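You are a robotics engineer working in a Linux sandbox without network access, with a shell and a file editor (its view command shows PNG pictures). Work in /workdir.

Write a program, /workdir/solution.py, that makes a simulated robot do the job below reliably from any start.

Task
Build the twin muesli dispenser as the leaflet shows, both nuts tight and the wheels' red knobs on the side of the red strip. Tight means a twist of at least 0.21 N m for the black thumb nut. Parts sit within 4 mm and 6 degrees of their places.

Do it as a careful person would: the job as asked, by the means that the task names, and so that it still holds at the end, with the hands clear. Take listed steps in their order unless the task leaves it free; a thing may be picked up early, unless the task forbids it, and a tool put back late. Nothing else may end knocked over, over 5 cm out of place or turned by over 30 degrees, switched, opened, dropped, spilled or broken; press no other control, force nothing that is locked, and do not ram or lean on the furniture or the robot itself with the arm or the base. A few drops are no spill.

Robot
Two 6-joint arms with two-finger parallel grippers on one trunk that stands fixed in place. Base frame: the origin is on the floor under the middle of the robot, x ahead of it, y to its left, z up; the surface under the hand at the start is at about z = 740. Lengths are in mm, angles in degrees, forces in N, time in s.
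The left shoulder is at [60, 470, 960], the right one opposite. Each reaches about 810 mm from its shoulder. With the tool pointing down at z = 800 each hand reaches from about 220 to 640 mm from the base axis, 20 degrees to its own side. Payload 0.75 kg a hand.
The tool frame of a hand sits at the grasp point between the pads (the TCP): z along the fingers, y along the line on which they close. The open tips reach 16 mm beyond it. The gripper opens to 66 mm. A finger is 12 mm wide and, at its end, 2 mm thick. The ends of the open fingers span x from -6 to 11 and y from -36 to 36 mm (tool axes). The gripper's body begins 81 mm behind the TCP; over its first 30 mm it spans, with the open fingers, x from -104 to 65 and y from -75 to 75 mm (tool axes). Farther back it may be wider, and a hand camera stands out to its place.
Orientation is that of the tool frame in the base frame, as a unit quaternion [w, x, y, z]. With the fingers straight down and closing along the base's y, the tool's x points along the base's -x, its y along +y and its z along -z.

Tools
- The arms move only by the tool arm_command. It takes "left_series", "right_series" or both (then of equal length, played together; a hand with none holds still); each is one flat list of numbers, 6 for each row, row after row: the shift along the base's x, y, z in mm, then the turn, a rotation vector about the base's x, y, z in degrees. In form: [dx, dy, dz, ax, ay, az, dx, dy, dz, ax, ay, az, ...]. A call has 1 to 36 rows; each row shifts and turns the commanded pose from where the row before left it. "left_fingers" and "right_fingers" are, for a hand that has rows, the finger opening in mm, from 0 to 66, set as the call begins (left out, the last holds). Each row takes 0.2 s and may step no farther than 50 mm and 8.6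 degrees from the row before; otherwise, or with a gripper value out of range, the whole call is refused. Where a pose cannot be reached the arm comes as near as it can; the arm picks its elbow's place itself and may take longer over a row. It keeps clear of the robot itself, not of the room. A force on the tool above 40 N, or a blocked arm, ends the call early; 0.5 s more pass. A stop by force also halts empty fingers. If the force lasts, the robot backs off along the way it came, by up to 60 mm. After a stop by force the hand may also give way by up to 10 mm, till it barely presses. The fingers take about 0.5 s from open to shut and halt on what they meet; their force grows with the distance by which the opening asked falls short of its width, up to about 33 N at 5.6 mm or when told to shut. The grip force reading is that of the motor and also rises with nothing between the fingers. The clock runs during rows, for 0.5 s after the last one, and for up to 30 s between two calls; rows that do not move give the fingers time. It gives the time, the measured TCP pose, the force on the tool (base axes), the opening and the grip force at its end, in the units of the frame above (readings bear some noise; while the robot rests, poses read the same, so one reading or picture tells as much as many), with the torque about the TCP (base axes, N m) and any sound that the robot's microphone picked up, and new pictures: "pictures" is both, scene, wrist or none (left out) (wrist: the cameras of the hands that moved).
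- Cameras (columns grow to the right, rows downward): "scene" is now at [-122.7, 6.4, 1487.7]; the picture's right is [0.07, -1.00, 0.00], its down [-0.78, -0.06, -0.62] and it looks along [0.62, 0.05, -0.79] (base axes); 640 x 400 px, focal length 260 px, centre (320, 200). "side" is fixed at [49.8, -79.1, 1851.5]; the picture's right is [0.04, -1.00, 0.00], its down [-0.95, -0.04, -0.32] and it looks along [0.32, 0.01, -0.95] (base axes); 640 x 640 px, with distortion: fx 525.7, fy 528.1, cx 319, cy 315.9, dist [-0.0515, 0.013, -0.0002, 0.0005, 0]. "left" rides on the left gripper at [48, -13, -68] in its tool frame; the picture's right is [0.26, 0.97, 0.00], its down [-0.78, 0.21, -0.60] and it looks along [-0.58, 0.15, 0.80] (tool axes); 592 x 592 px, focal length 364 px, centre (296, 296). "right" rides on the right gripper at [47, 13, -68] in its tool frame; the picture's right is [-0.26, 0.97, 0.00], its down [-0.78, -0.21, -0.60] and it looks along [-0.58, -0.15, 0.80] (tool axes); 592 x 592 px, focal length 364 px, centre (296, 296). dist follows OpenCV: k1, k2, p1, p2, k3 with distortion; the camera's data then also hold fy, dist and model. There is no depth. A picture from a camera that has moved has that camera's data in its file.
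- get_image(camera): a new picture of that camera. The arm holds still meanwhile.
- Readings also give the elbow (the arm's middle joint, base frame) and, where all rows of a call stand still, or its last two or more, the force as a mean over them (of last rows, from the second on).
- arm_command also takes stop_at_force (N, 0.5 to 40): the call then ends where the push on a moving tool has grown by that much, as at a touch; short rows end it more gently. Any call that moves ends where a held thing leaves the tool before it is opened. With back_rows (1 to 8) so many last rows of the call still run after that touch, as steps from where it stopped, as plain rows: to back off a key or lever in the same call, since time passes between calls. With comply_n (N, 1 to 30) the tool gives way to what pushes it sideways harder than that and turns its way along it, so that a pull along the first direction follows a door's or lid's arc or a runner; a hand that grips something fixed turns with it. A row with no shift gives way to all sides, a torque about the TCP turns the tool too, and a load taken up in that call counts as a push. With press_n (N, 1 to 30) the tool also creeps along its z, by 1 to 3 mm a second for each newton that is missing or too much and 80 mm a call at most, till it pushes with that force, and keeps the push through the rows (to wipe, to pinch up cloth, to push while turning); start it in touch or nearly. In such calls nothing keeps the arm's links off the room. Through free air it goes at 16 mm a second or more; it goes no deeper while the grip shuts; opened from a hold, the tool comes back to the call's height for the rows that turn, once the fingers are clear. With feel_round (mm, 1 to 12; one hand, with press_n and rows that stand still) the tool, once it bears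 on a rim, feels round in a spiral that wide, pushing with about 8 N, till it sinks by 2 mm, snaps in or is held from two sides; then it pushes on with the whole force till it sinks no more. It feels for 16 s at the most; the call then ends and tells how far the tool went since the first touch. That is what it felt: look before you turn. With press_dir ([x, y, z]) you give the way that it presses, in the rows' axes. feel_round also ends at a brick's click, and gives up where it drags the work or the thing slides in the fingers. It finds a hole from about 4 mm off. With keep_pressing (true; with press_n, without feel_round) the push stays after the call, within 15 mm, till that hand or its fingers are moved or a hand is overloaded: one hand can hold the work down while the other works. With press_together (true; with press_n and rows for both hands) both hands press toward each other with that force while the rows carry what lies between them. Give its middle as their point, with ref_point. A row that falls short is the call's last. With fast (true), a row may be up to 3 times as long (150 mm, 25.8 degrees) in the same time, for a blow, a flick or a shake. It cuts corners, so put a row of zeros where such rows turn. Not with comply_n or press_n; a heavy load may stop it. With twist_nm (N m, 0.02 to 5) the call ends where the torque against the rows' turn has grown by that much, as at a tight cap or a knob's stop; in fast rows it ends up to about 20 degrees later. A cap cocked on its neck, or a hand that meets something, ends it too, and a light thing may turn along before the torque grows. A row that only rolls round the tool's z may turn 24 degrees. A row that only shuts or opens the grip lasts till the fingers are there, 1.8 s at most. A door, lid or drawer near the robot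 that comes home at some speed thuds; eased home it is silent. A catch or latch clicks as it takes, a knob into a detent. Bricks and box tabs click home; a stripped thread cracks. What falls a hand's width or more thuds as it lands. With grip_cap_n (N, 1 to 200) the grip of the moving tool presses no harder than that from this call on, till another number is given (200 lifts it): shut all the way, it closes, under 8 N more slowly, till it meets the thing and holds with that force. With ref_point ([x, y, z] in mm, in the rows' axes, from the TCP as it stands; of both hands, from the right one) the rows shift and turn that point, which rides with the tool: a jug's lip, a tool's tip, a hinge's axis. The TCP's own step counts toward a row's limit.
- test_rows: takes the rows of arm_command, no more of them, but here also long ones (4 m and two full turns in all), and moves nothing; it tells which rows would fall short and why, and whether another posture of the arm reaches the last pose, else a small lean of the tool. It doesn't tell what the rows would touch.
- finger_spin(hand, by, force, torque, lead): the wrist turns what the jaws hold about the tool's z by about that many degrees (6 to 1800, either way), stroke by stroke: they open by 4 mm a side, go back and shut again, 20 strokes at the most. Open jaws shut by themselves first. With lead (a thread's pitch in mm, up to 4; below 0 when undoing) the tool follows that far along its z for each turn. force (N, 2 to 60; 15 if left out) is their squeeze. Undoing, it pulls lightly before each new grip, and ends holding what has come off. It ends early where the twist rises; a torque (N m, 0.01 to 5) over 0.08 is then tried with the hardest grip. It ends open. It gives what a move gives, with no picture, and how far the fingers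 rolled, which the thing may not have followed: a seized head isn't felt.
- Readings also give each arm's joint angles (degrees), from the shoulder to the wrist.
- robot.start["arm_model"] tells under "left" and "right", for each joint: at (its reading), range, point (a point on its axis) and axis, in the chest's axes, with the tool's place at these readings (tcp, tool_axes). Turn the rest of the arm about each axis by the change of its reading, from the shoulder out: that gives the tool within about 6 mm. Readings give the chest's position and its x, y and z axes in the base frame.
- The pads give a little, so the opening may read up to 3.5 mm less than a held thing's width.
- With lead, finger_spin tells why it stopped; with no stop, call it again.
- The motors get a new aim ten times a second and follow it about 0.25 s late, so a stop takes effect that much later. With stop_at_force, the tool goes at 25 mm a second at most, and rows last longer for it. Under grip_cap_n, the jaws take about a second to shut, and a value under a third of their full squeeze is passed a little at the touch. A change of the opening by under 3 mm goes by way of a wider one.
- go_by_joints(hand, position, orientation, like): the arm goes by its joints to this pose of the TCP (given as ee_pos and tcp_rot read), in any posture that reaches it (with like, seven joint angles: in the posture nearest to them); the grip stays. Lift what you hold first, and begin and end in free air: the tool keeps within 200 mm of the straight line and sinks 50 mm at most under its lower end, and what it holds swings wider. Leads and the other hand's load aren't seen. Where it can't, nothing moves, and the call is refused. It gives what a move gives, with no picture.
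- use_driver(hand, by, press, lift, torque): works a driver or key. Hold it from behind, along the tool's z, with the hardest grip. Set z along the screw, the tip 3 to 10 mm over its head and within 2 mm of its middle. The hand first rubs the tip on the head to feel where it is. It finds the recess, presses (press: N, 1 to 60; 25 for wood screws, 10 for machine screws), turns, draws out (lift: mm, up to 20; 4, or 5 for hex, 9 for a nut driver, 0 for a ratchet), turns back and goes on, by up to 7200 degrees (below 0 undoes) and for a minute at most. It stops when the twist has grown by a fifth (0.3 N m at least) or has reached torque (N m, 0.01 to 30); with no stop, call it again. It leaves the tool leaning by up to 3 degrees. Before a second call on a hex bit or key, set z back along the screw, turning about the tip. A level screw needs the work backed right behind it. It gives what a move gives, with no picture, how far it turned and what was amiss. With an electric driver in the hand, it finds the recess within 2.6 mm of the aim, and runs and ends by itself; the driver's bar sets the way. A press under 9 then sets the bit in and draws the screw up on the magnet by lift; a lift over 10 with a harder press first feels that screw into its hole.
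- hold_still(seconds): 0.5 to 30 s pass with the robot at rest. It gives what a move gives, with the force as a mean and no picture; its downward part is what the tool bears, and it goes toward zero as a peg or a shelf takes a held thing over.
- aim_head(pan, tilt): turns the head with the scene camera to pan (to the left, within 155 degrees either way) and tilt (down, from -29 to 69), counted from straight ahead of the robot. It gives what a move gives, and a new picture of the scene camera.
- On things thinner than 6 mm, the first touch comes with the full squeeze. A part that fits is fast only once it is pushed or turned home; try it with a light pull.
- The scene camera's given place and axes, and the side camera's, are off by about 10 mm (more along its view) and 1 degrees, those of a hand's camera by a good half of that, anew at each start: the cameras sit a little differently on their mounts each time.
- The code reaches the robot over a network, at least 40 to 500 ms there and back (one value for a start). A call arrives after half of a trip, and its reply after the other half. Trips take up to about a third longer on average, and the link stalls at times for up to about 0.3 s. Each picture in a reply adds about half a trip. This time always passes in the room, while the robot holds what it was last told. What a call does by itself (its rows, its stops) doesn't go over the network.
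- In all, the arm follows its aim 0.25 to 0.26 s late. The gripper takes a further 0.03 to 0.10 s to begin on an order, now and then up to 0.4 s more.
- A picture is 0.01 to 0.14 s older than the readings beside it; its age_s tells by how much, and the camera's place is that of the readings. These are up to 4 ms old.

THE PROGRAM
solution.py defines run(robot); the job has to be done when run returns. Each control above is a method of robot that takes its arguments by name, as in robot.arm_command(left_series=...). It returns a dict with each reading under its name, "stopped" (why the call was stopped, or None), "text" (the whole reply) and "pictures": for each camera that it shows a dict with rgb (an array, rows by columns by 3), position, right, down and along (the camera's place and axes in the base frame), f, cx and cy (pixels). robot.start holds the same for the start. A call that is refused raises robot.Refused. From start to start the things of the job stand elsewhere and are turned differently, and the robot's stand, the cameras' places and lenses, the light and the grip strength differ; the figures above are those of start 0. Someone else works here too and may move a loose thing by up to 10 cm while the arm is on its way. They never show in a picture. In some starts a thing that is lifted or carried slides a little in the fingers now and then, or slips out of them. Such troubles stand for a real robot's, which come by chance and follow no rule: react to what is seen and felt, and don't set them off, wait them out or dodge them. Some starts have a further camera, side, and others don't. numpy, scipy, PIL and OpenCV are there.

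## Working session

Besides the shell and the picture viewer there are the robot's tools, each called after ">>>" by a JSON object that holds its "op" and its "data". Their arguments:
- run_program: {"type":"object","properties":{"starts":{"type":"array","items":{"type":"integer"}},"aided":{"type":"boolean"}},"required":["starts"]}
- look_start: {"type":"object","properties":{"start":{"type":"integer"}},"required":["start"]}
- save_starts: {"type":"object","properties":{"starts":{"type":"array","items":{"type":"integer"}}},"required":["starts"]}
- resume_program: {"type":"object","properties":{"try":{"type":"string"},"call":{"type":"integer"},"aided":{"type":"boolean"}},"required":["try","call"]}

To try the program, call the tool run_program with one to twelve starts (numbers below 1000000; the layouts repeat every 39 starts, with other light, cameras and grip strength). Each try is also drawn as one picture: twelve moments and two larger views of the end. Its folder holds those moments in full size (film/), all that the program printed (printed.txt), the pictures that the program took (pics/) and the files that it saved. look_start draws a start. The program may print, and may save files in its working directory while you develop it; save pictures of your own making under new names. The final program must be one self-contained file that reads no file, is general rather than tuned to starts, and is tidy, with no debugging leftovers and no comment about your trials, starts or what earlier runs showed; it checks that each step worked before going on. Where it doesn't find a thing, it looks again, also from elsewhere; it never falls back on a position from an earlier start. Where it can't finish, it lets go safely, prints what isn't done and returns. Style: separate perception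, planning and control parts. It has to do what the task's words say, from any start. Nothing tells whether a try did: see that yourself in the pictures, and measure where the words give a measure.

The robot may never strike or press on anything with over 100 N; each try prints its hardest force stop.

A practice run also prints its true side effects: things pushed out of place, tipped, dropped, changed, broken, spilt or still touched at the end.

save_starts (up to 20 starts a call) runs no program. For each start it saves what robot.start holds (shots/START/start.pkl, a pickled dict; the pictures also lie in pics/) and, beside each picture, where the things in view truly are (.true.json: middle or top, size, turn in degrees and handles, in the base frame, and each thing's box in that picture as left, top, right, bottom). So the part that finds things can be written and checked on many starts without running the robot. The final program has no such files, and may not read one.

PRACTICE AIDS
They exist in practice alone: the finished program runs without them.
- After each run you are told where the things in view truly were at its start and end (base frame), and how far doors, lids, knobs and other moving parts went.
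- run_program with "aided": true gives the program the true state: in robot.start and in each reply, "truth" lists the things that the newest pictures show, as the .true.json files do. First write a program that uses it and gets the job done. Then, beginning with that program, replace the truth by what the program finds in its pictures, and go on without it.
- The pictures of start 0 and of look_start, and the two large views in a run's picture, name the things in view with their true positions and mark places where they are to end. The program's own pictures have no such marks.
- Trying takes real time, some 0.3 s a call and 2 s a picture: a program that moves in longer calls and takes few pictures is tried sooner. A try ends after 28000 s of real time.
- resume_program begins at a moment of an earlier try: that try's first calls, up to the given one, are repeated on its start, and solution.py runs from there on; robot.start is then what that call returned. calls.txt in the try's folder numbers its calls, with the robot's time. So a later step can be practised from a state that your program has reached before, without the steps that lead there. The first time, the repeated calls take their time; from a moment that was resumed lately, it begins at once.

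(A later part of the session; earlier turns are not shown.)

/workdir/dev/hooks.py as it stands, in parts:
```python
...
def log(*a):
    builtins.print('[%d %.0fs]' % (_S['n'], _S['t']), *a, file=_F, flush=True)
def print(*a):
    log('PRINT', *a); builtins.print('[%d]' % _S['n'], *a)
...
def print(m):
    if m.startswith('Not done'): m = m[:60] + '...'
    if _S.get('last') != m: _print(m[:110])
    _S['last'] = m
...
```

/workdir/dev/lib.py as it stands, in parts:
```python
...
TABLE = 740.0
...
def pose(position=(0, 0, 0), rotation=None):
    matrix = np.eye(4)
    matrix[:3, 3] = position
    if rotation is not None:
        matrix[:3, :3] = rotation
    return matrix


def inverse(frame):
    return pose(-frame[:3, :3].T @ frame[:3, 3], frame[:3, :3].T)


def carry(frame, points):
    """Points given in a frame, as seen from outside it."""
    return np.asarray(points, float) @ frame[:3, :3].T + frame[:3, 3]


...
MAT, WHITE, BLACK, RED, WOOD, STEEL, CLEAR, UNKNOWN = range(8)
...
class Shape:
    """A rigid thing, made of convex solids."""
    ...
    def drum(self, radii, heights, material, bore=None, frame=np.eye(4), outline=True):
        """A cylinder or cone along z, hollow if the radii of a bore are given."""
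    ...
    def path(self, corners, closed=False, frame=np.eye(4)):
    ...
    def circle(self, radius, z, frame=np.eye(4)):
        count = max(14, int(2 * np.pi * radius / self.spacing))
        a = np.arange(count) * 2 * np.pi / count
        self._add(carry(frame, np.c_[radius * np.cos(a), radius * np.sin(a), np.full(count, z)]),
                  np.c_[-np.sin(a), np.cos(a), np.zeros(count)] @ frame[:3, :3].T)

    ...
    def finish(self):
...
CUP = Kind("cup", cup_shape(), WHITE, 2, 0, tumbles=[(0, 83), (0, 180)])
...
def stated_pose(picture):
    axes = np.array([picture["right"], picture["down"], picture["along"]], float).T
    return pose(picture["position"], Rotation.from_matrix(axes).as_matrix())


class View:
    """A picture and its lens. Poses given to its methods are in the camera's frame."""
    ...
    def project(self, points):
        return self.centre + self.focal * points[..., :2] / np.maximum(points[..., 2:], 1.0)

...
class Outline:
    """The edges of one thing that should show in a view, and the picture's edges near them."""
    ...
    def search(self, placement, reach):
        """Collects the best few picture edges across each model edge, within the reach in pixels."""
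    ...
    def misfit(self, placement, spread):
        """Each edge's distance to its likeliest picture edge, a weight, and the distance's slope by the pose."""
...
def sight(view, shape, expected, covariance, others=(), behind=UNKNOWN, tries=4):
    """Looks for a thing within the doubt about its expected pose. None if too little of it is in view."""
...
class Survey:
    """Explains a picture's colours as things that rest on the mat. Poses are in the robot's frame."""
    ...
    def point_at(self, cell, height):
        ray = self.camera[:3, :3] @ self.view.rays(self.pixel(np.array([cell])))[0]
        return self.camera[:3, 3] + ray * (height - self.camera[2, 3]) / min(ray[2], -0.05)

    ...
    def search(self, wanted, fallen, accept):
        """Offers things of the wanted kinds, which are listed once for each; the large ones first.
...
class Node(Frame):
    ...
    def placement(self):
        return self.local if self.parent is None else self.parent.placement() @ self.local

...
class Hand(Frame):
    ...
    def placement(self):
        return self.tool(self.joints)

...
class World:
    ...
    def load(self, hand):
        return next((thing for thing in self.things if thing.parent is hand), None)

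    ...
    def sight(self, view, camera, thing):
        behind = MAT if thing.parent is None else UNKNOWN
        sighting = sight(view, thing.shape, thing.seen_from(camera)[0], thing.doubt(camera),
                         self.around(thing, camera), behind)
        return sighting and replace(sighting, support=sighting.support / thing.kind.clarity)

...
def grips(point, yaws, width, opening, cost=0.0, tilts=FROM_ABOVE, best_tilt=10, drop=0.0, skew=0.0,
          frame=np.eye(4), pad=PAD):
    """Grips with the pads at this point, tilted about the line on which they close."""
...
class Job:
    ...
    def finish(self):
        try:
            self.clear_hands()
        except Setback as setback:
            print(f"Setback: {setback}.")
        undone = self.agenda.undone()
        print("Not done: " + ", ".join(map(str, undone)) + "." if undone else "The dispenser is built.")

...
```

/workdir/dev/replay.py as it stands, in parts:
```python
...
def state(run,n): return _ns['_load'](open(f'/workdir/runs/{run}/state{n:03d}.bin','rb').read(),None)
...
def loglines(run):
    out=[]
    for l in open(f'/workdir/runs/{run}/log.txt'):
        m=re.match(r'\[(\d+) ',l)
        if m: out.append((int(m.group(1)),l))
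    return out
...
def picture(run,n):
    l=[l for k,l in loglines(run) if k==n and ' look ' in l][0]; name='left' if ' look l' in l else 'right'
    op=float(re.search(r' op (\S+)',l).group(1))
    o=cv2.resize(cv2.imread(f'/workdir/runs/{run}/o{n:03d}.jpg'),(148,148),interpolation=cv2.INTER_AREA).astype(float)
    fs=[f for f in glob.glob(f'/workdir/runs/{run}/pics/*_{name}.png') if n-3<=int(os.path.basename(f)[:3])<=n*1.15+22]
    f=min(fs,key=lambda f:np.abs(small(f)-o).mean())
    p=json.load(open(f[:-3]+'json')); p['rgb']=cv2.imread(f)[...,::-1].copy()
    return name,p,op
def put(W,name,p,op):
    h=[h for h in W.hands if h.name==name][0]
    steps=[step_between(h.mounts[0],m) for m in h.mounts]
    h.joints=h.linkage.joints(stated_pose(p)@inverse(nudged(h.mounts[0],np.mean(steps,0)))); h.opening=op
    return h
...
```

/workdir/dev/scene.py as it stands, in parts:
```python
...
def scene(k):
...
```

```bash
cd /workdir/dev; export OMP_NUM_THREADS=1; cat > ../tmp/cupfit.py <<'E'
from replay import *
import pickle
cases=[]
if os.path.exists('../tmp/cupcases.pkl'): cases=pickle.load(open('../tmp/cupcases.pkl','rb'))
else:
  for d in sorted(glob.glob('/workdir/runs/01[67]_start*')):
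    run=os.path.basename(d); L=loglines(run); sts=sorted(int(f[-7:-4]) for f in glob.glob(d+'/state*.bin'))
    for i,(n,l) in enumerate(L):
        if 'PICK cup' in l and 'lean 0 ' in l:
            tilt=float(re.search(r'tilt (\d+)',l).group(1))
            ms=[m for m,x in L[i:i+12] if '*cup' in x]
            if not ms: continue
            nxt=[s for s in sts if s>ms[0]]
            if not nxt: continue
            W=state(run,nxt[0]).world
            name,p,op=picture(run,ms[0]); h=put(W,name,p,op)
            view=W.view(p,h.camera)
            best=None
            for sg in ((1,-1) if tilt else (1,)):
                tool=grips((0,0,28),[0],52.5,66,tilts=(sg*tilt,))[0].tool
                T=inverse(h.camera.local)@inverse(tool)
                s=sight(view,CUP.shape,T,np.diag(np.array([1.5,1.5,1.5,3,3,3.])**2),[],UNKNOWN,6)
                if s and (best is None or s.support>best[0]): best=s.support,s.placement
            cases.append((run,ms[0],tilt,p,view.hidden,best[1])); print(run,ms[0],tilt,round(best[0],2),flush=True)
  pickle.dump(cases,open('../tmp/cupcases.pkl','wb'))
views=[]
for run,n,tilt,p,hid,T in cases:
    v=View(p); v.hidden=hid; views.append(v)
def shape(r0,r1,rb,H):
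    s=Shape(); s.drum((r0,r1),(0,H),WHITE,bore=(r0-(r1-rb),rb)); s.drum((r0-1,r0-1),(0,2.5),WHITE,outline=False)
    for r,z in (r0,0),(r1,H),(rb,H): s.circle(r,z)
    return s.finish()
def score(x):
    sh=shape(*x); out=[]
    for v,c in list(zip(views,cases))[::2]:
        s=sight(v,sh,c[5],np.diag(np.array([1,1,1,2,2,2.])**2),[],UNKNOWN,4); out.append(s.support if s else 0)
    return np.mean(out)
x=np.array([22.8,28,25.4,42]); b=score(x); print(x,b,flush=True)
for step in .6,.3:
  for rep in range(2):
    for k in (0,2,3):
        for sg in (1,-1):
            while True:
                y=x.copy(); y[k]+=sg*step*(2 if k==3 else 1); s=score(y)
                if s>b: x,b=y,s; print(x,round(b,3),flush=True)
                else: break
E
PYTHONPATH=.:$PYTHONPATH timeout 560 python ../tmp/cupfit.py | tail -25
```

```text
017_start17 70 10.0 0.72
017_start17 84 20.0 0.61
017_start2 18 20.0 0.56
017_start2 33 10.0 0.69
017_start20 18 10.0 0.66
017_start20 31 10.0 0.52
017_start23 18 10.0 0.6
017_start23 39 0.0 0.56
017_start24 21 20.0 0.61
017_start24 34 10.0 0.73
017_start26 18 10.0 0.69
017_start26 31 20.0 0.64
017_start27 30 10.0 0.69
017_start27 43 10.0 0.71
017_start28 17 10.0 0.7
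017_start28 30 10.0 0.53
017_start3 19 30.0 0.5
017_start3 30 0.0 0.65
[22.8 28.  25.4 42. ] 0.6283077662195239
[23.4 28.  25.4 42. ] 0.633
[23.4 28.  25.4 40.8] 0.683
[23.4 28.  25.4 39.6] 0.7
[23.7 28.  25.4 39.6] 0.7
[23.7 28.  25.7 39.6] 0.704
[23.7 28.  25.7 39. ] 0.705
```

```bash
cd /workdir; python - <<'E'
import json,glob
f=sorted(glob.glob('shots/3/pics/*scene*.true.json'))[0]
d=json.load(open(f))
d=d if isinstance(d,list) else d.get('things',d)
seen=set()
for t in d:
    if t['name'] in seen: continue
    seen.add(t['name']); print({k:v for k,v in t.items() if k in('name','size','centre','yaw','top')})
E
sed -n 1,169p src/25_parts.py
```

```text
{'name': 'dispenser base', 'centre': [464.0, -55.0, 801.0], 'size': [310.0, 111.0, 122.0], 'yaw': -92.0}
{'name': 'wooden yoke', 'centre': [336.0, -66.0, 745.0], 'size': [306.0, 58.0, 10.0], 'yaw': -85.0}
{'name': 'portion cup', 'centre': [592.0, -78.0, 761.0], 'size': [56.0, 55.0, 42.0], 'yaw': 90.0}
{'name': 'black pillar', 'centre': [463.0, 450.0, 780.0], 'size': [24.0, 24.0, 80.0], 'yaw': -109.0}
{'name': 'wheel chamber', 'centre': [585.0, 132.0, 777.0], 'size': [56.0, 56.0, 74.0], 'yaw': -139.0}
{'name': 'paddle wheel', 'centre': [325.0, 155.0, 758.0], 'size': [42.0, 88.0, 36.0], 'yaw': 153.0}
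{'name': 'clear hopper', 'centre': [714.0, 269.0, 794.0], 'size': [82.0, 82.0, 108.0], 'yaw': 74.0}
{'name': 'hopper lid', 'centre': [377.0, 278.0, 756.0], 'size': [84.0, 84.0, 32.0], 'yaw': -22.0}
{'name': 'black thumb nut', 'centre': [472.0, 156.0, 748.0], 'size': [30.0, 30.0, 17.0], 'yaw': -110.0}
def base_shape():
    shape = Shape(4.0)
    plate = pair(154.6), pair(54.7)
    shape.block(*plate, (3.0, 13.8), STEEL)
    shape.block(pair(140), pair(40), (0, 3.0), BLACK)
    shape.rectangle(*plate, 3.0)
    shape.rectangle(*plate, 13.8)
    shape.block(pair(100), (-55.9, -41.9), (3.0, 14.7), RED)
    shape.rectangle(pair(100), (-55.9, -41.9), 14.7)
    shape.path([(-100, -55.9, 14), (-100, -55.9, 3), (100, -55.9, 3), (100, -55.9, 14)])
    for side in pair(1):
        rod, ring = pose((135 * side, 0, 0)), pose((50 * side, 0, 0))
        shape.drum((3.9, 3.9), (13.8, 120.8), STEEL, frame=rod)
        shape.circle(3.0, 122.0, rod)
        shape.drum((28.9, 28.9), (13.8, 18.9), BLACK, bore=(25, 25), frame=ring, outline=False)
        for radius, z in itertools.product((25.0, 28.9), (13.8, 18.9)):
            shape.circle(radius, z, ring)
    return shape.finish()


def yoke_shape():
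    shape = Shape(3.5)
    for ys in (-28.8, -18.7), (18.7, 28.8):
        shape.block(pair(152.8), ys, (0, 10), WOOD)
    for xs in (-152.8, -68.7), pair(31.3), (68.7, 152.8):
        shape.block(xs, pair(28.8), (0, 10), WOOD)
    for z in 0, 10:
        shape.rectangle(pair(152.8), pair(28.8), z)
        for side in pair(1):
            shape.rectangle((31.3 * side, 68.7 * side), pair(18.7), z)
            shape.circle(4.7, z, pose((135 * side, 0, 0)))
    return shape.finish()


def cup_shape():
    shape = Shape()
    shape.drum((22.8, 28.0), (0, 42), WHITE, bore=(20.2, 25.4))
    shape.drum((21.8, 21.8), (0, 2.5), WHITE, outline=False)
    for radius, z in (22.8, 0), (28.0, 42), (25.4, 42):
        shape.circle(radius, z)
    return shape.finish()


def pillar_shape():
    shape = Shape()
    shape.drum((11.8, 11.8), (0, 80), BLACK)
    for radius, z in itertools.product((11.8, 4.3), (0, 80)):
        shape.circle(radius, z)
    return shape.finish()


def nut_shape():
    shape = Shape(2.0)
    shape.drum((14.7, 14.7), (5.6, 17), BLACK)
    shape.drum((9.0, 9.0), (0, 5.6), BLACK, outline=False)
    for radius, z in (9.0, 0), (14.7, 5.6), (14.7, 17), (3.9, 17):
        shape.circle(radius, z)
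    return shape.finish()


def chamber_shape():
    shape = Shape()
    outer, inner, spigot, hole = 27.9, 24.6, 17.4, 14.7
    slot = [(8.0, 74), (4.8, 68.5), (4.8, 35.9)]
    for side in pair(1):
        wall = inner * side, outer * side
        shape.block(wall, pair(outer), (12.3, 74), WHITE)
        shape.block(pair(outer), wall, (12.3, 35.9), WHITE)
        for half, zs in (outer, (12.3, 14.9)), (spigot, (0, 12.3)):
            shape.block((hole * side, half * side), pair(half), zs, WHITE)
            shape.block(pair(half), (hole * side, half * side), zs, WHITE)
        for cheek in pair(1):
            shape.solid([(cheek * x, y, z) for y in wall for x, z in slot + [(outer, 35.9), (outer, 74)]], WHITE)
        for half in inner, outer:
            shape.path([(half * side, -half, 74), (half * side, half, 74)])
            rim = [(half, 74)] + slot
            shape.path([(x, half * side, z) for x, z in [(-x, z) for x, z in rim] + rim[::-1]])
    shape.uprights(pair(outer), pair(outer), (12.3, 74))
    for half, z in (outer, 12.3), (hole, 14.9), (spigot, 0):
        shape.rectangle(pair(half), pair(half), z)
    return shape.finish()


def wheel_shape():
    """The axle runs along y through the origin, which lies amid the paddles; the knob is on the -y side."""
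    shape = Shape()
    axle = spun(0, -90)
    shape.drum((14.5, 14.5), (-53.7, -35.9), RED, frame=axle)
    shape.drum((3.9, 3.9), (-35.9, 33.7), STEEL, frame=axle)
    shape.drum((7.0, 7.0), pair(22.4), WHITE, frame=axle, outline=False)
    for radius, z in (14.5, -53.7), (14.5, -35.9), (3.9, 33.7):
        shape.circle(radius, z, axle)
    for angle in range(0, 360, 60):
        paddle = axle @ spun(2, angle)
        shape.block((0, 21), pair(1), pair(22.4), WHITE, paddle)
        shape.path([(7, 0, -22.4), (21, 0, -22.4), (21, 0, 22.4), (7, 0, 22.4)], frame=paddle)
    return shape.finish()


def hopper_shape():
    shape = Shape(3.0)
    for side, (half, zs) in itertools.product(pair(1), ((23.3, (0, 8.1)), (28.0, (8.1, 11.6)))):
        shape.block((21 * side, half * side), pair(half), zs, BLACK)
        shape.block(pair(half), (21 * side, half * side), zs, BLACK)
    for half, z in (21.0, 0), (23.3, 0), (28.0, 8.1), (28.0, 11.6):
        shape.rectangle(pair(half), pair(half), z)
    shape.drum((27.1, 41.0), (11.6, 30.2), CLEAR, bore=(24.5, 38))
    shape.drum((41.0, 41.0), (30.2, 108), CLEAR, bore=(38, 38))
    for radius, z in (24.5, 11.6), (41.1, 101), (41.1, 108), (38.0, 108):
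        shape.circle(radius, z)
    return shape.finish()


def lid_shape():
    shape = Shape(3.0)
    shape.drum((34.5, 34.5), (0, 8.1), BLACK, outline=False)
    shape.drum((41.6, 41.6), (8.1, 12.4), RED, outline=False)
    shape.drum((10.4, 10.4), (12.4, 32), RED)
    for radius, z in (34.5, 0), (41.6, 8.1), (41.6, 12.4), (10.4, 12.4), (10.4, 32):
        shape.circle(radius, z)
    return shape.finish()


def leaflet_shape():
    """The card leans back along x from its foot."""
    shape = Shape(8.0)
    card = spun(1, 30)
    shape.block((0, 3), pair(212), (0, 303), WHITE, card)
    shape.path([(0, -212, 0), (0, 212, 0), (0, 212, 303), (0, -212, 303)], closed=True, frame=card)
    return shape.finish()


@functools.cache
def jaws_shape(opening):
    """The two fingers, with the edges that the hand's camera sees."""
    shape = Shape(1.5)
    back, front, outside = (-0.9, -0.1, 15.6), (8.8, 0.1, 16.0), (8.8, 1.6, 16.0)
    tip = [back, front, outside, (-0.9, 1.4, 15.6), (-23.2, 6.15, -45), (-23.2, 26, -45),
           (-20, 24.6, -36), (19.3, 24.6, -36), (19.3, 3.5, -36)]
    root = [(x, y, z) for z, xs, ys in ((-32, (-19, 19), (4.5, 23)), (-43, (-25, 31), (5.5, 27)),
                                       (-55, (-26, 32), (7, 28)), (-81, (-22, 22), (7, 29)))
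            for x in xs for y in ys]
    for side in pair(1):
        finger = pose((0, side * opening / 2, 0), np.diag([1, side, 1]))
        shape.solid(carry(finger, tip), BLACK)
        shape.solid(carry(finger, root), BLACK)
        shape.path([(-23.2, 6.15, -45), back, front], frame=finger)
        shape.path([outside, (15.0, 15.3, -15)], frame=finger)
    return shape.finish()


@functools.cache
def gripper_shape(side):
    shape = Shape()
    shape.block(pair(25), pair(75), (-112, -80), BLACK)
    shape.solid([(x, y, z) for x, z in ((38, -76), (58, -60), (66, -72), (60, -96), (20, -96))
                 for y in (13 * side - 14, 13 * side + 14)], BLACK)
    shape.solid([(x, y, z) for x, z in ((-104, -112), (-80, -86), (-30, -110), (-30, -150), (-72, -150))
                 for y in pair(26)], BLACK)
    shape.drum((40, 45), (-225, -112), BLACK, outline=False)
    return shape.finish()


def link_shape(radius, length):
    shape = Shape()
    shape.drum((radius, radius), (-radius, length + radius / 2), BLACK, outline=False)
    return shape.finish()
```

```bash
cd /workdir/dev; export OMP_NUM_THREADS=1; cat > ../tmp/cupfit2.py <<'E'
from replay import *
import pickle
cases=pickle.load(open('../tmp/cupcases.pkl','rb'))
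views=[]
for run,n,tilt,p,hid,T in cases:
    v=View(p); v.hidden=hid; views.append(v)
def shape(r0,r1,rb,z0):
    s=Shape(); s.drum((r0,r1),(z0,42),WHITE,bore=(r0-(r1-rb),rb)); s.drum((r0-2,r0-2),(0,2.5),WHITE,outline=False)
    for r,z in (r0,z0),(r1,42),(rb,42): s.circle(r,z)
    return s.finish()
def score(x,keep=None):
    sh=shape(*x); out=[]
    for v,c in list(zip(views,cases))[1::2]:
        s=sight(v,sh,c[5]@pose((0,0,-1.5)),np.diag(np.array([1.5,1.5,1.5,2,2,2.])**2),[],UNKNOWN,4); out.append(s.support if s else 0)
        if keep is not None: keep.append((v,c,s))
    return np.mean(out)
for x in ([22.8,28,25.4,0],[23.4,28,25.4,2.4],[23.4,28,25.7,2.5],[23.7,28,25.7,3],[23.2,27.7,25.2,2.5],[23.2,27.7,25.5,3],[23.,27.7,25.5,2],[23.,28,25.6,2],[24.,28,25.6,2.5]):
    print(x,round(score(x),3),flush=True)
keep=[]; x=[23.4,28,25.7,2.5]; score(x,keep); sh=shape(*x); ims=[]
for v,c,s in [k for k in keep if k[1][2]>=20][:4]+[k for k in keep if k[1][2]<20][:2]:
    im=cv2.resize(c[3]['rgb'][...,::-1],None,fx=2,fy=2,interpolation=cv2.INTER_CUBIC)
    o=Outline(v,sh,s.placement); o.search(s.placement,3); w=o.misfit(s.placement,1.2)[1]/o.weights
    P=v.project(carry(s.placement,o.points))
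    for p,k in zip(P,w): cv2.circle(im,tuple(np.rint(p*2+.5).astype(int)),1,(0,255,0) if k>.3 else (0,0,255),-1)
    m=np.clip((P.mean(0)*2).astype(int),300,884); ims.append(im[m[1]-300:m[1]+300,m[0]-300:m[0]+300])
cv2.imwrite('../tmp/m.png',np.vstack([np.hstack(ims[:3]),np.hstack(ims[3:6])]))
E
PYTHONPATH=.:$PYTHONPATH timeout 560 python ../tmp/cupfit2.py | tail -25
```

```text
[22.8, 28, 25.4, 0] 0.61
[23.4, 28, 25.4, 2.4] 0.696
[23.4, 28, 25.7, 2.5] 0.694
[23.7, 28, 25.7, 3] 0.694
[23.2, 27.7, 25.2, 2.5] 0.702
[23.2, 27.7, 25.5, 3] 0.689
[23.0, 27.7, 25.5, 2] 0.671
[23.0, 28, 25.6, 2] 0.679
[24.0, 28, 25.6, 2.5] 0.686
```

View /workdir/tmp/m.png

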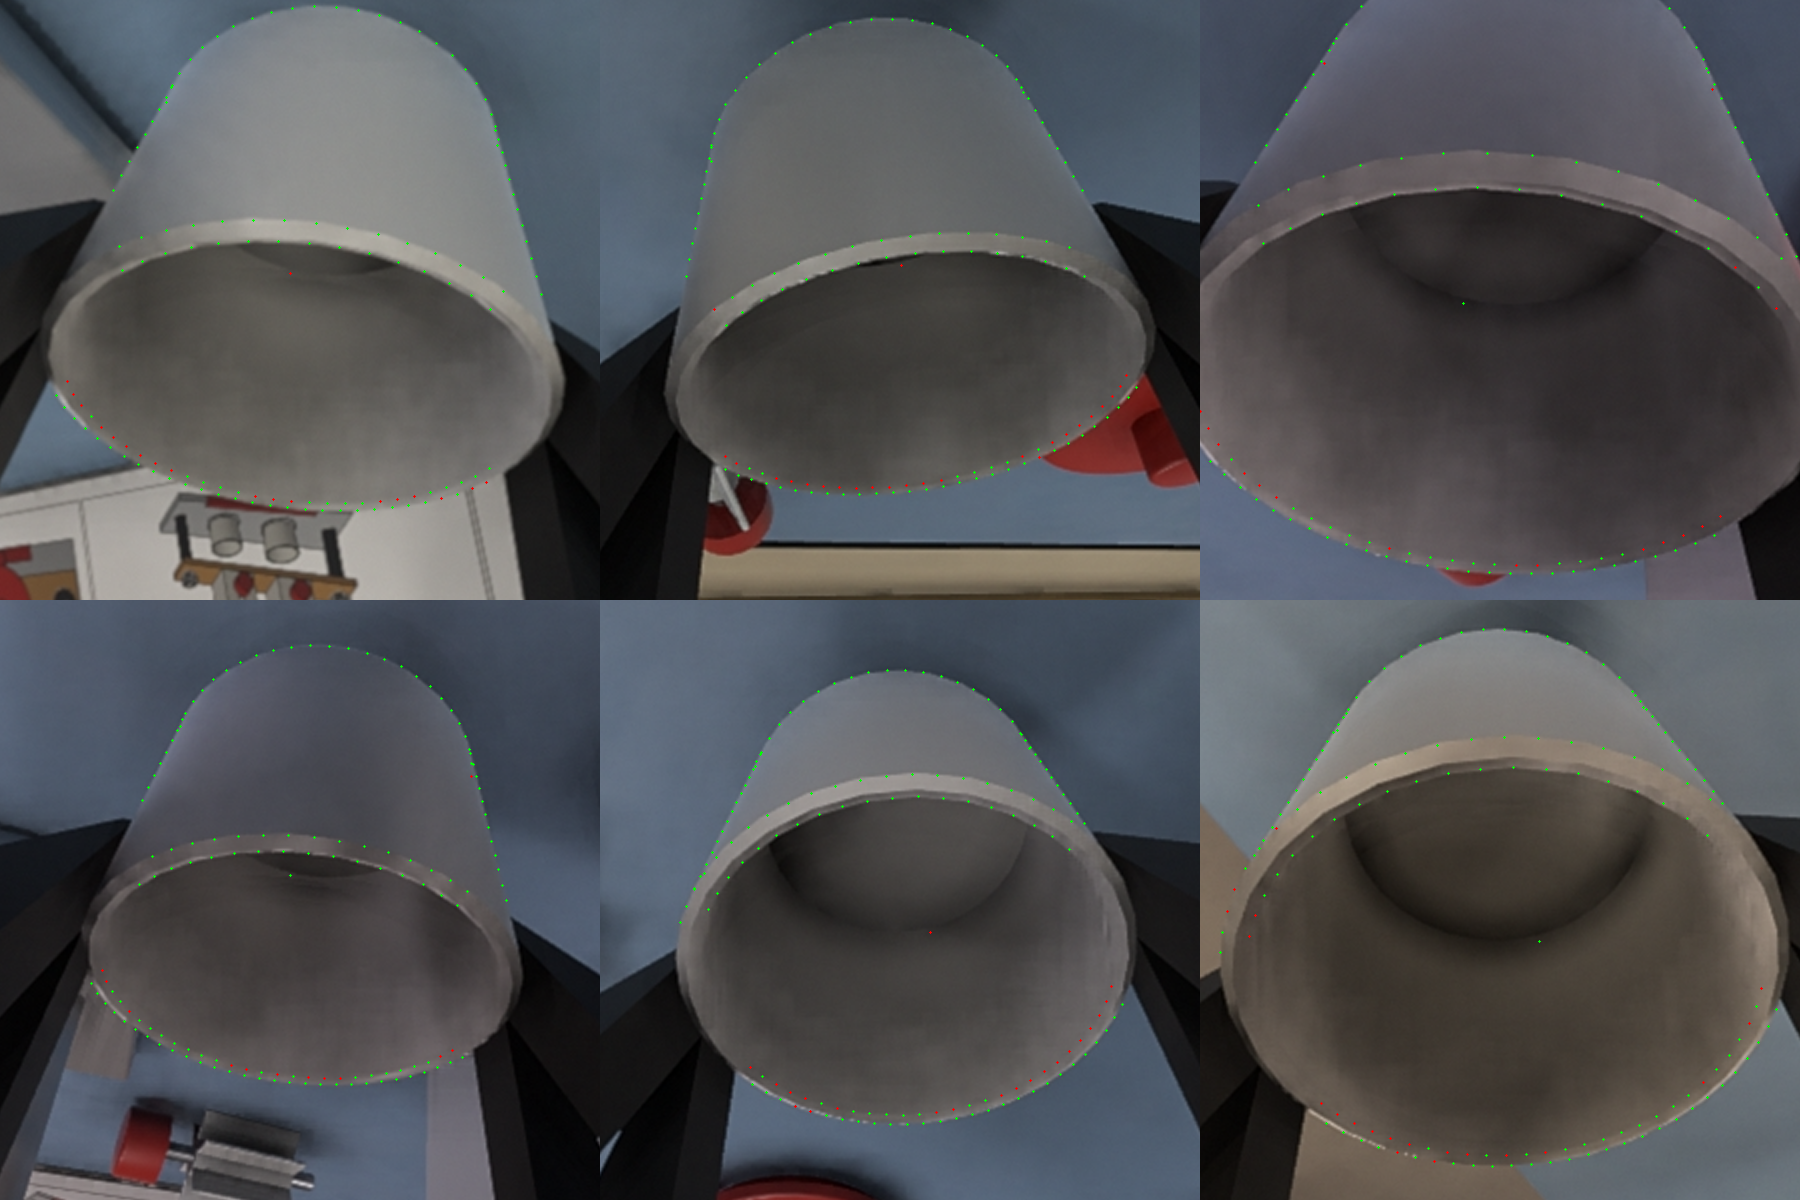

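```bash
cd /workdir; python - <<'E'
import glob,re,collections,numpy as np
np.set_printoptions(suppress=True,precision=2,linewidth=200)
P=collections.defaultdict(list);H=collections.defaultdict(list);S=collections.defaultdict(list);N=collections.defaultdict(list);C=collections.defaultdict(list)
for f in glob.glob('runs/01[67]_start*/log.txt'):
    h=None;n=0;n0=0
    for l in open(f):
        if ' PICK ' in l: n=0; n0=int(l[1:].split()[0])
        m=re.search(r'PRESS (\w+) .* h (\S+)',l)
        if m: h=float(m.group(2)); n+=1
        m=re.search(r'PLACED (\w+) (table)? \[(.*)\]',l)
        if m:
            k=m.group(1)+(m.group(2) or ''); P[k].append([float(x) for x in m.group(3).split()]); H[k].append(h); N[k].append(n); C[k].append(int(l[1:].split()[0])-n0)
        for k,s in re.findall(r'\*(\w+) (\d\.\d+)/',l): S[k].append(float(s))
for k in sorted(P): print(k.ljust(13),len(P[k]),'placed',np.median(P[k],0)[:3],'h',np.percentile([x for x in H[k] if x is not None],[10,50,90]),'presses',np.percentile(N[k],[50,90,100]),'calls',np.percentile(C[k],[50,90,100]))
for k in S: print(k,np.percentile(S[k],[2,10,50,90]))
E
```

```text
chamber       42 placed [0.5 0.2 0.2] h [-0.09  0.25  0.7 ] presses [2. 3. 4.] calls [13. 16. 19.]
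chambertable  4 placed [1.65 0.1  0.1 ] h [-0.07  0.3   0.74] presses [1. 1. 1.] calls [10.  12.1 13. ]
cup           48 placed [0.5 0.  0.5] h [0.37 0.7  1.53] presses [1. 2. 5.] calls [11.  13.3 21. ]
cuptable      1 placed [2.6 2.2 0.5] h [1.7 1.7 1.7] presses [11. 11. 11.] calls [44. 44. 44.]
hopper        39 placed [ 0.2 -0.1  0.5] h [0.3  0.7  1.42] presses [2.  3.2 5. ] calls [12.  18.4 23. ]
lid           38 placed [-0.1  -0.1   0.55] h [0.   0.45 1.3 ] presses [1. 2. 4.] calls [10. 12. 15.]
nut           44 placed [ 0.   0.  -0.3] h [-0.8 -0.3  0.2] presses [2. 2. 3.] calls [13. 15. 18.]
nuttable      6 placed [0.8  0.   0.15] h [-0.05  0.6   1.  ] presses [1. 2. 3.] calls [10. 12. 13.]
pillar        48 placed [ 0.35 -0.1   0.2 ] h [-0.1   0.3   0.76] presses [2. 2. 2.] calls [12. 15. 18.]
wheel         41 placed [0.6 0.  0.2] h [-0.5  0.4  0.9] presses [2. 2. 3.] calls [12. 14. 15.]
wheeltable    8 placed [1.05 0.1  0.3 ] h [0.1  0.2  0.43] presses [1.  3.8 8. ] calls [10.5 17.3 25. ]
yoke          23 placed [0.  0.1 0.3] h [-0.18  0.5   1.08] presses [3. 4. 6.] calls [16. 21. 25.]
whe [0.63 0.65 0.74 0.8 ]
cup [0.51 0.57 0.67 0.72]
pil [0.79 0.85 0.91 0.94]
yok [0.79 0.85 0.89 0.93]
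nut [0.62 0.65 0.72 0.78]
cha [0.73 0.76 0.83 0.86]
hop [0.5  0.55 0.7  0.88]
lid [0.61 0.66 0.75 0.81]
```

```bash
cd /workdir/dev; export OMP_NUM_THREADS=1; cat > ../tmp/matpoly.py <<'E'
from replay import *
im=np.full((700,1500,3),255,np.uint8)
def px(p): return np.rint(np.c_[750-p[:,1],1000-p[:,0]]*(1,1)*(1,.7)).astype(np.int32)
for d in sorted(glob.glob('/workdir/runs/01[67]_start*')):
    run=os.path.basename(d); f=sorted(glob.glob(d+'/pics/*scene.png'))
    f=[x for x in f if not os.path.basename(x).startswith('000')][0]
    p=json.load(open(f[:-3]+'json')); p['rgb']=cv2.imread(f)[...,::-1].copy()
    sts=sorted(int(f[-7:-4]) for f in glob.glob(d+'/state*.bin')); W=state(run,sts[1]).world
    v=View(p); W.neck.local=stated_pose(p); S=Survey(v,W.head.placement())
    c=cv2.convexHull(cv2.findNonZero(S.mat))[:,0]; pts=np.array([S.point_at(q,TABLE) for q in c])
    E=np.array(W.extent); hull=ConvexHull(pts[:,:2]).equations
    print(run,pts.min(0)[:2].round(),pts.max(0)[:2].round(),'things nearest to the edge',np.sort(-(E[:,:2]@hull[:,:2].T+hull[:,2]).max(1))[:4].round())
    col=tuple(int(x) for x in np.random.randint(0,200,3)); cv2.polylines(im,[px(pts)],True,col)
    for q in px(E): cv2.circle(im,tuple(map(int,q)),2,col,-1)
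cv2.imwrite('../tmp/m.png',im)
E
PYTHONPATH=.:$PYTHONPATH timeout 560 python ../tmp/matpoly.py
```

```text
016_start11 [ 243. -527.] [934. 674.] things nearest to the edge [68. 77. 96. 97.]
016_start12 [ 244. -581.] [932. 633.] things nearest to the edge [53. 64. 92. 98.]
016_start13 [ 250. -660.] [925. 529.] things nearest to the edge [ 38.  70.  96. 102.]
016_start14 [ 294. -616.] [982. 580.] things nearest to the edge [37. 61. 92. 95.]
016_start15 [ 249. -564.] [931. 630.] things nearest to the edge [53. 74. 79. 81.]
016_start17 [ 242. -518.] [940. 687.] things nearest to the edge [ 86. 103. 105. 113.]
016_start19 [ 243. -668.] [931. 537.] things nearest to the edge [ 73.  75.  80. 106.]
016_start21 [ 218. -573.] [852. 635.] things nearest to the edge [-2.  1. 44. 55.]
016_start25 [ 244. -511.] [938. 683.] things nearest to the edge [63. 67. 96. 98.]
016_start46 [ 250. -661.] [937. 516.] things nearest to the edge [45. 68. 78. 78.]
016_start47 [ 238. -687.] [948. 540.] things nearest to the edge [ 83.  83. 107. 125.]
016_start9 [ 239. -557.] [957. 648.] things nearest to the edge [30. 56. 84. 96.]
017_start11 [ 244. -524.] [935. 676.] things nearest to the edge [67. 77. 96. 96.]
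017_start12 [ 244. -581.] [940. 634.] things nearest to the edge [53. 64. 91. 98.]
017_start14 [ 293. -619.] [982. 576.] things nearest to the edge [37. 62. 93. 96.]
017_start17 [ 241. -518.] [939. 686.] things nearest to the edge [ 86. 104. 105. 112.]
017_start2 [ 203. -634.] [890. 583.] things nearest to the edge [ 60.  87. 110. 112.]
017_start20 [ 243. -574.] [935. 628.] things nearest to the edge [68. 83. 84. 91.]
017_start23 [ 203. -624.] [887. 585.] things nearest to the edge [64. 75. 77. 89.]
017_start24 [ 211. -568.] [873. 620.] things nearest to the edge [49. 49. 62. 63.]
017_start26 [ 248. -591.] [952. 622.] things nearest to the edge [ 80.  80.  99. 119.]
017_start27 [ 242. -593.] [957. 624.] things nearest to the edge [ 47.  92.  98. 107.]
017_start28 [ 212. -570.] [882. 636.] things nearest to the edge [66. 78. 85. 85.]
017_start3 [ 241. -681.] [932. 534.] things nearest to the edge [81. 84. 92. 92.]
```

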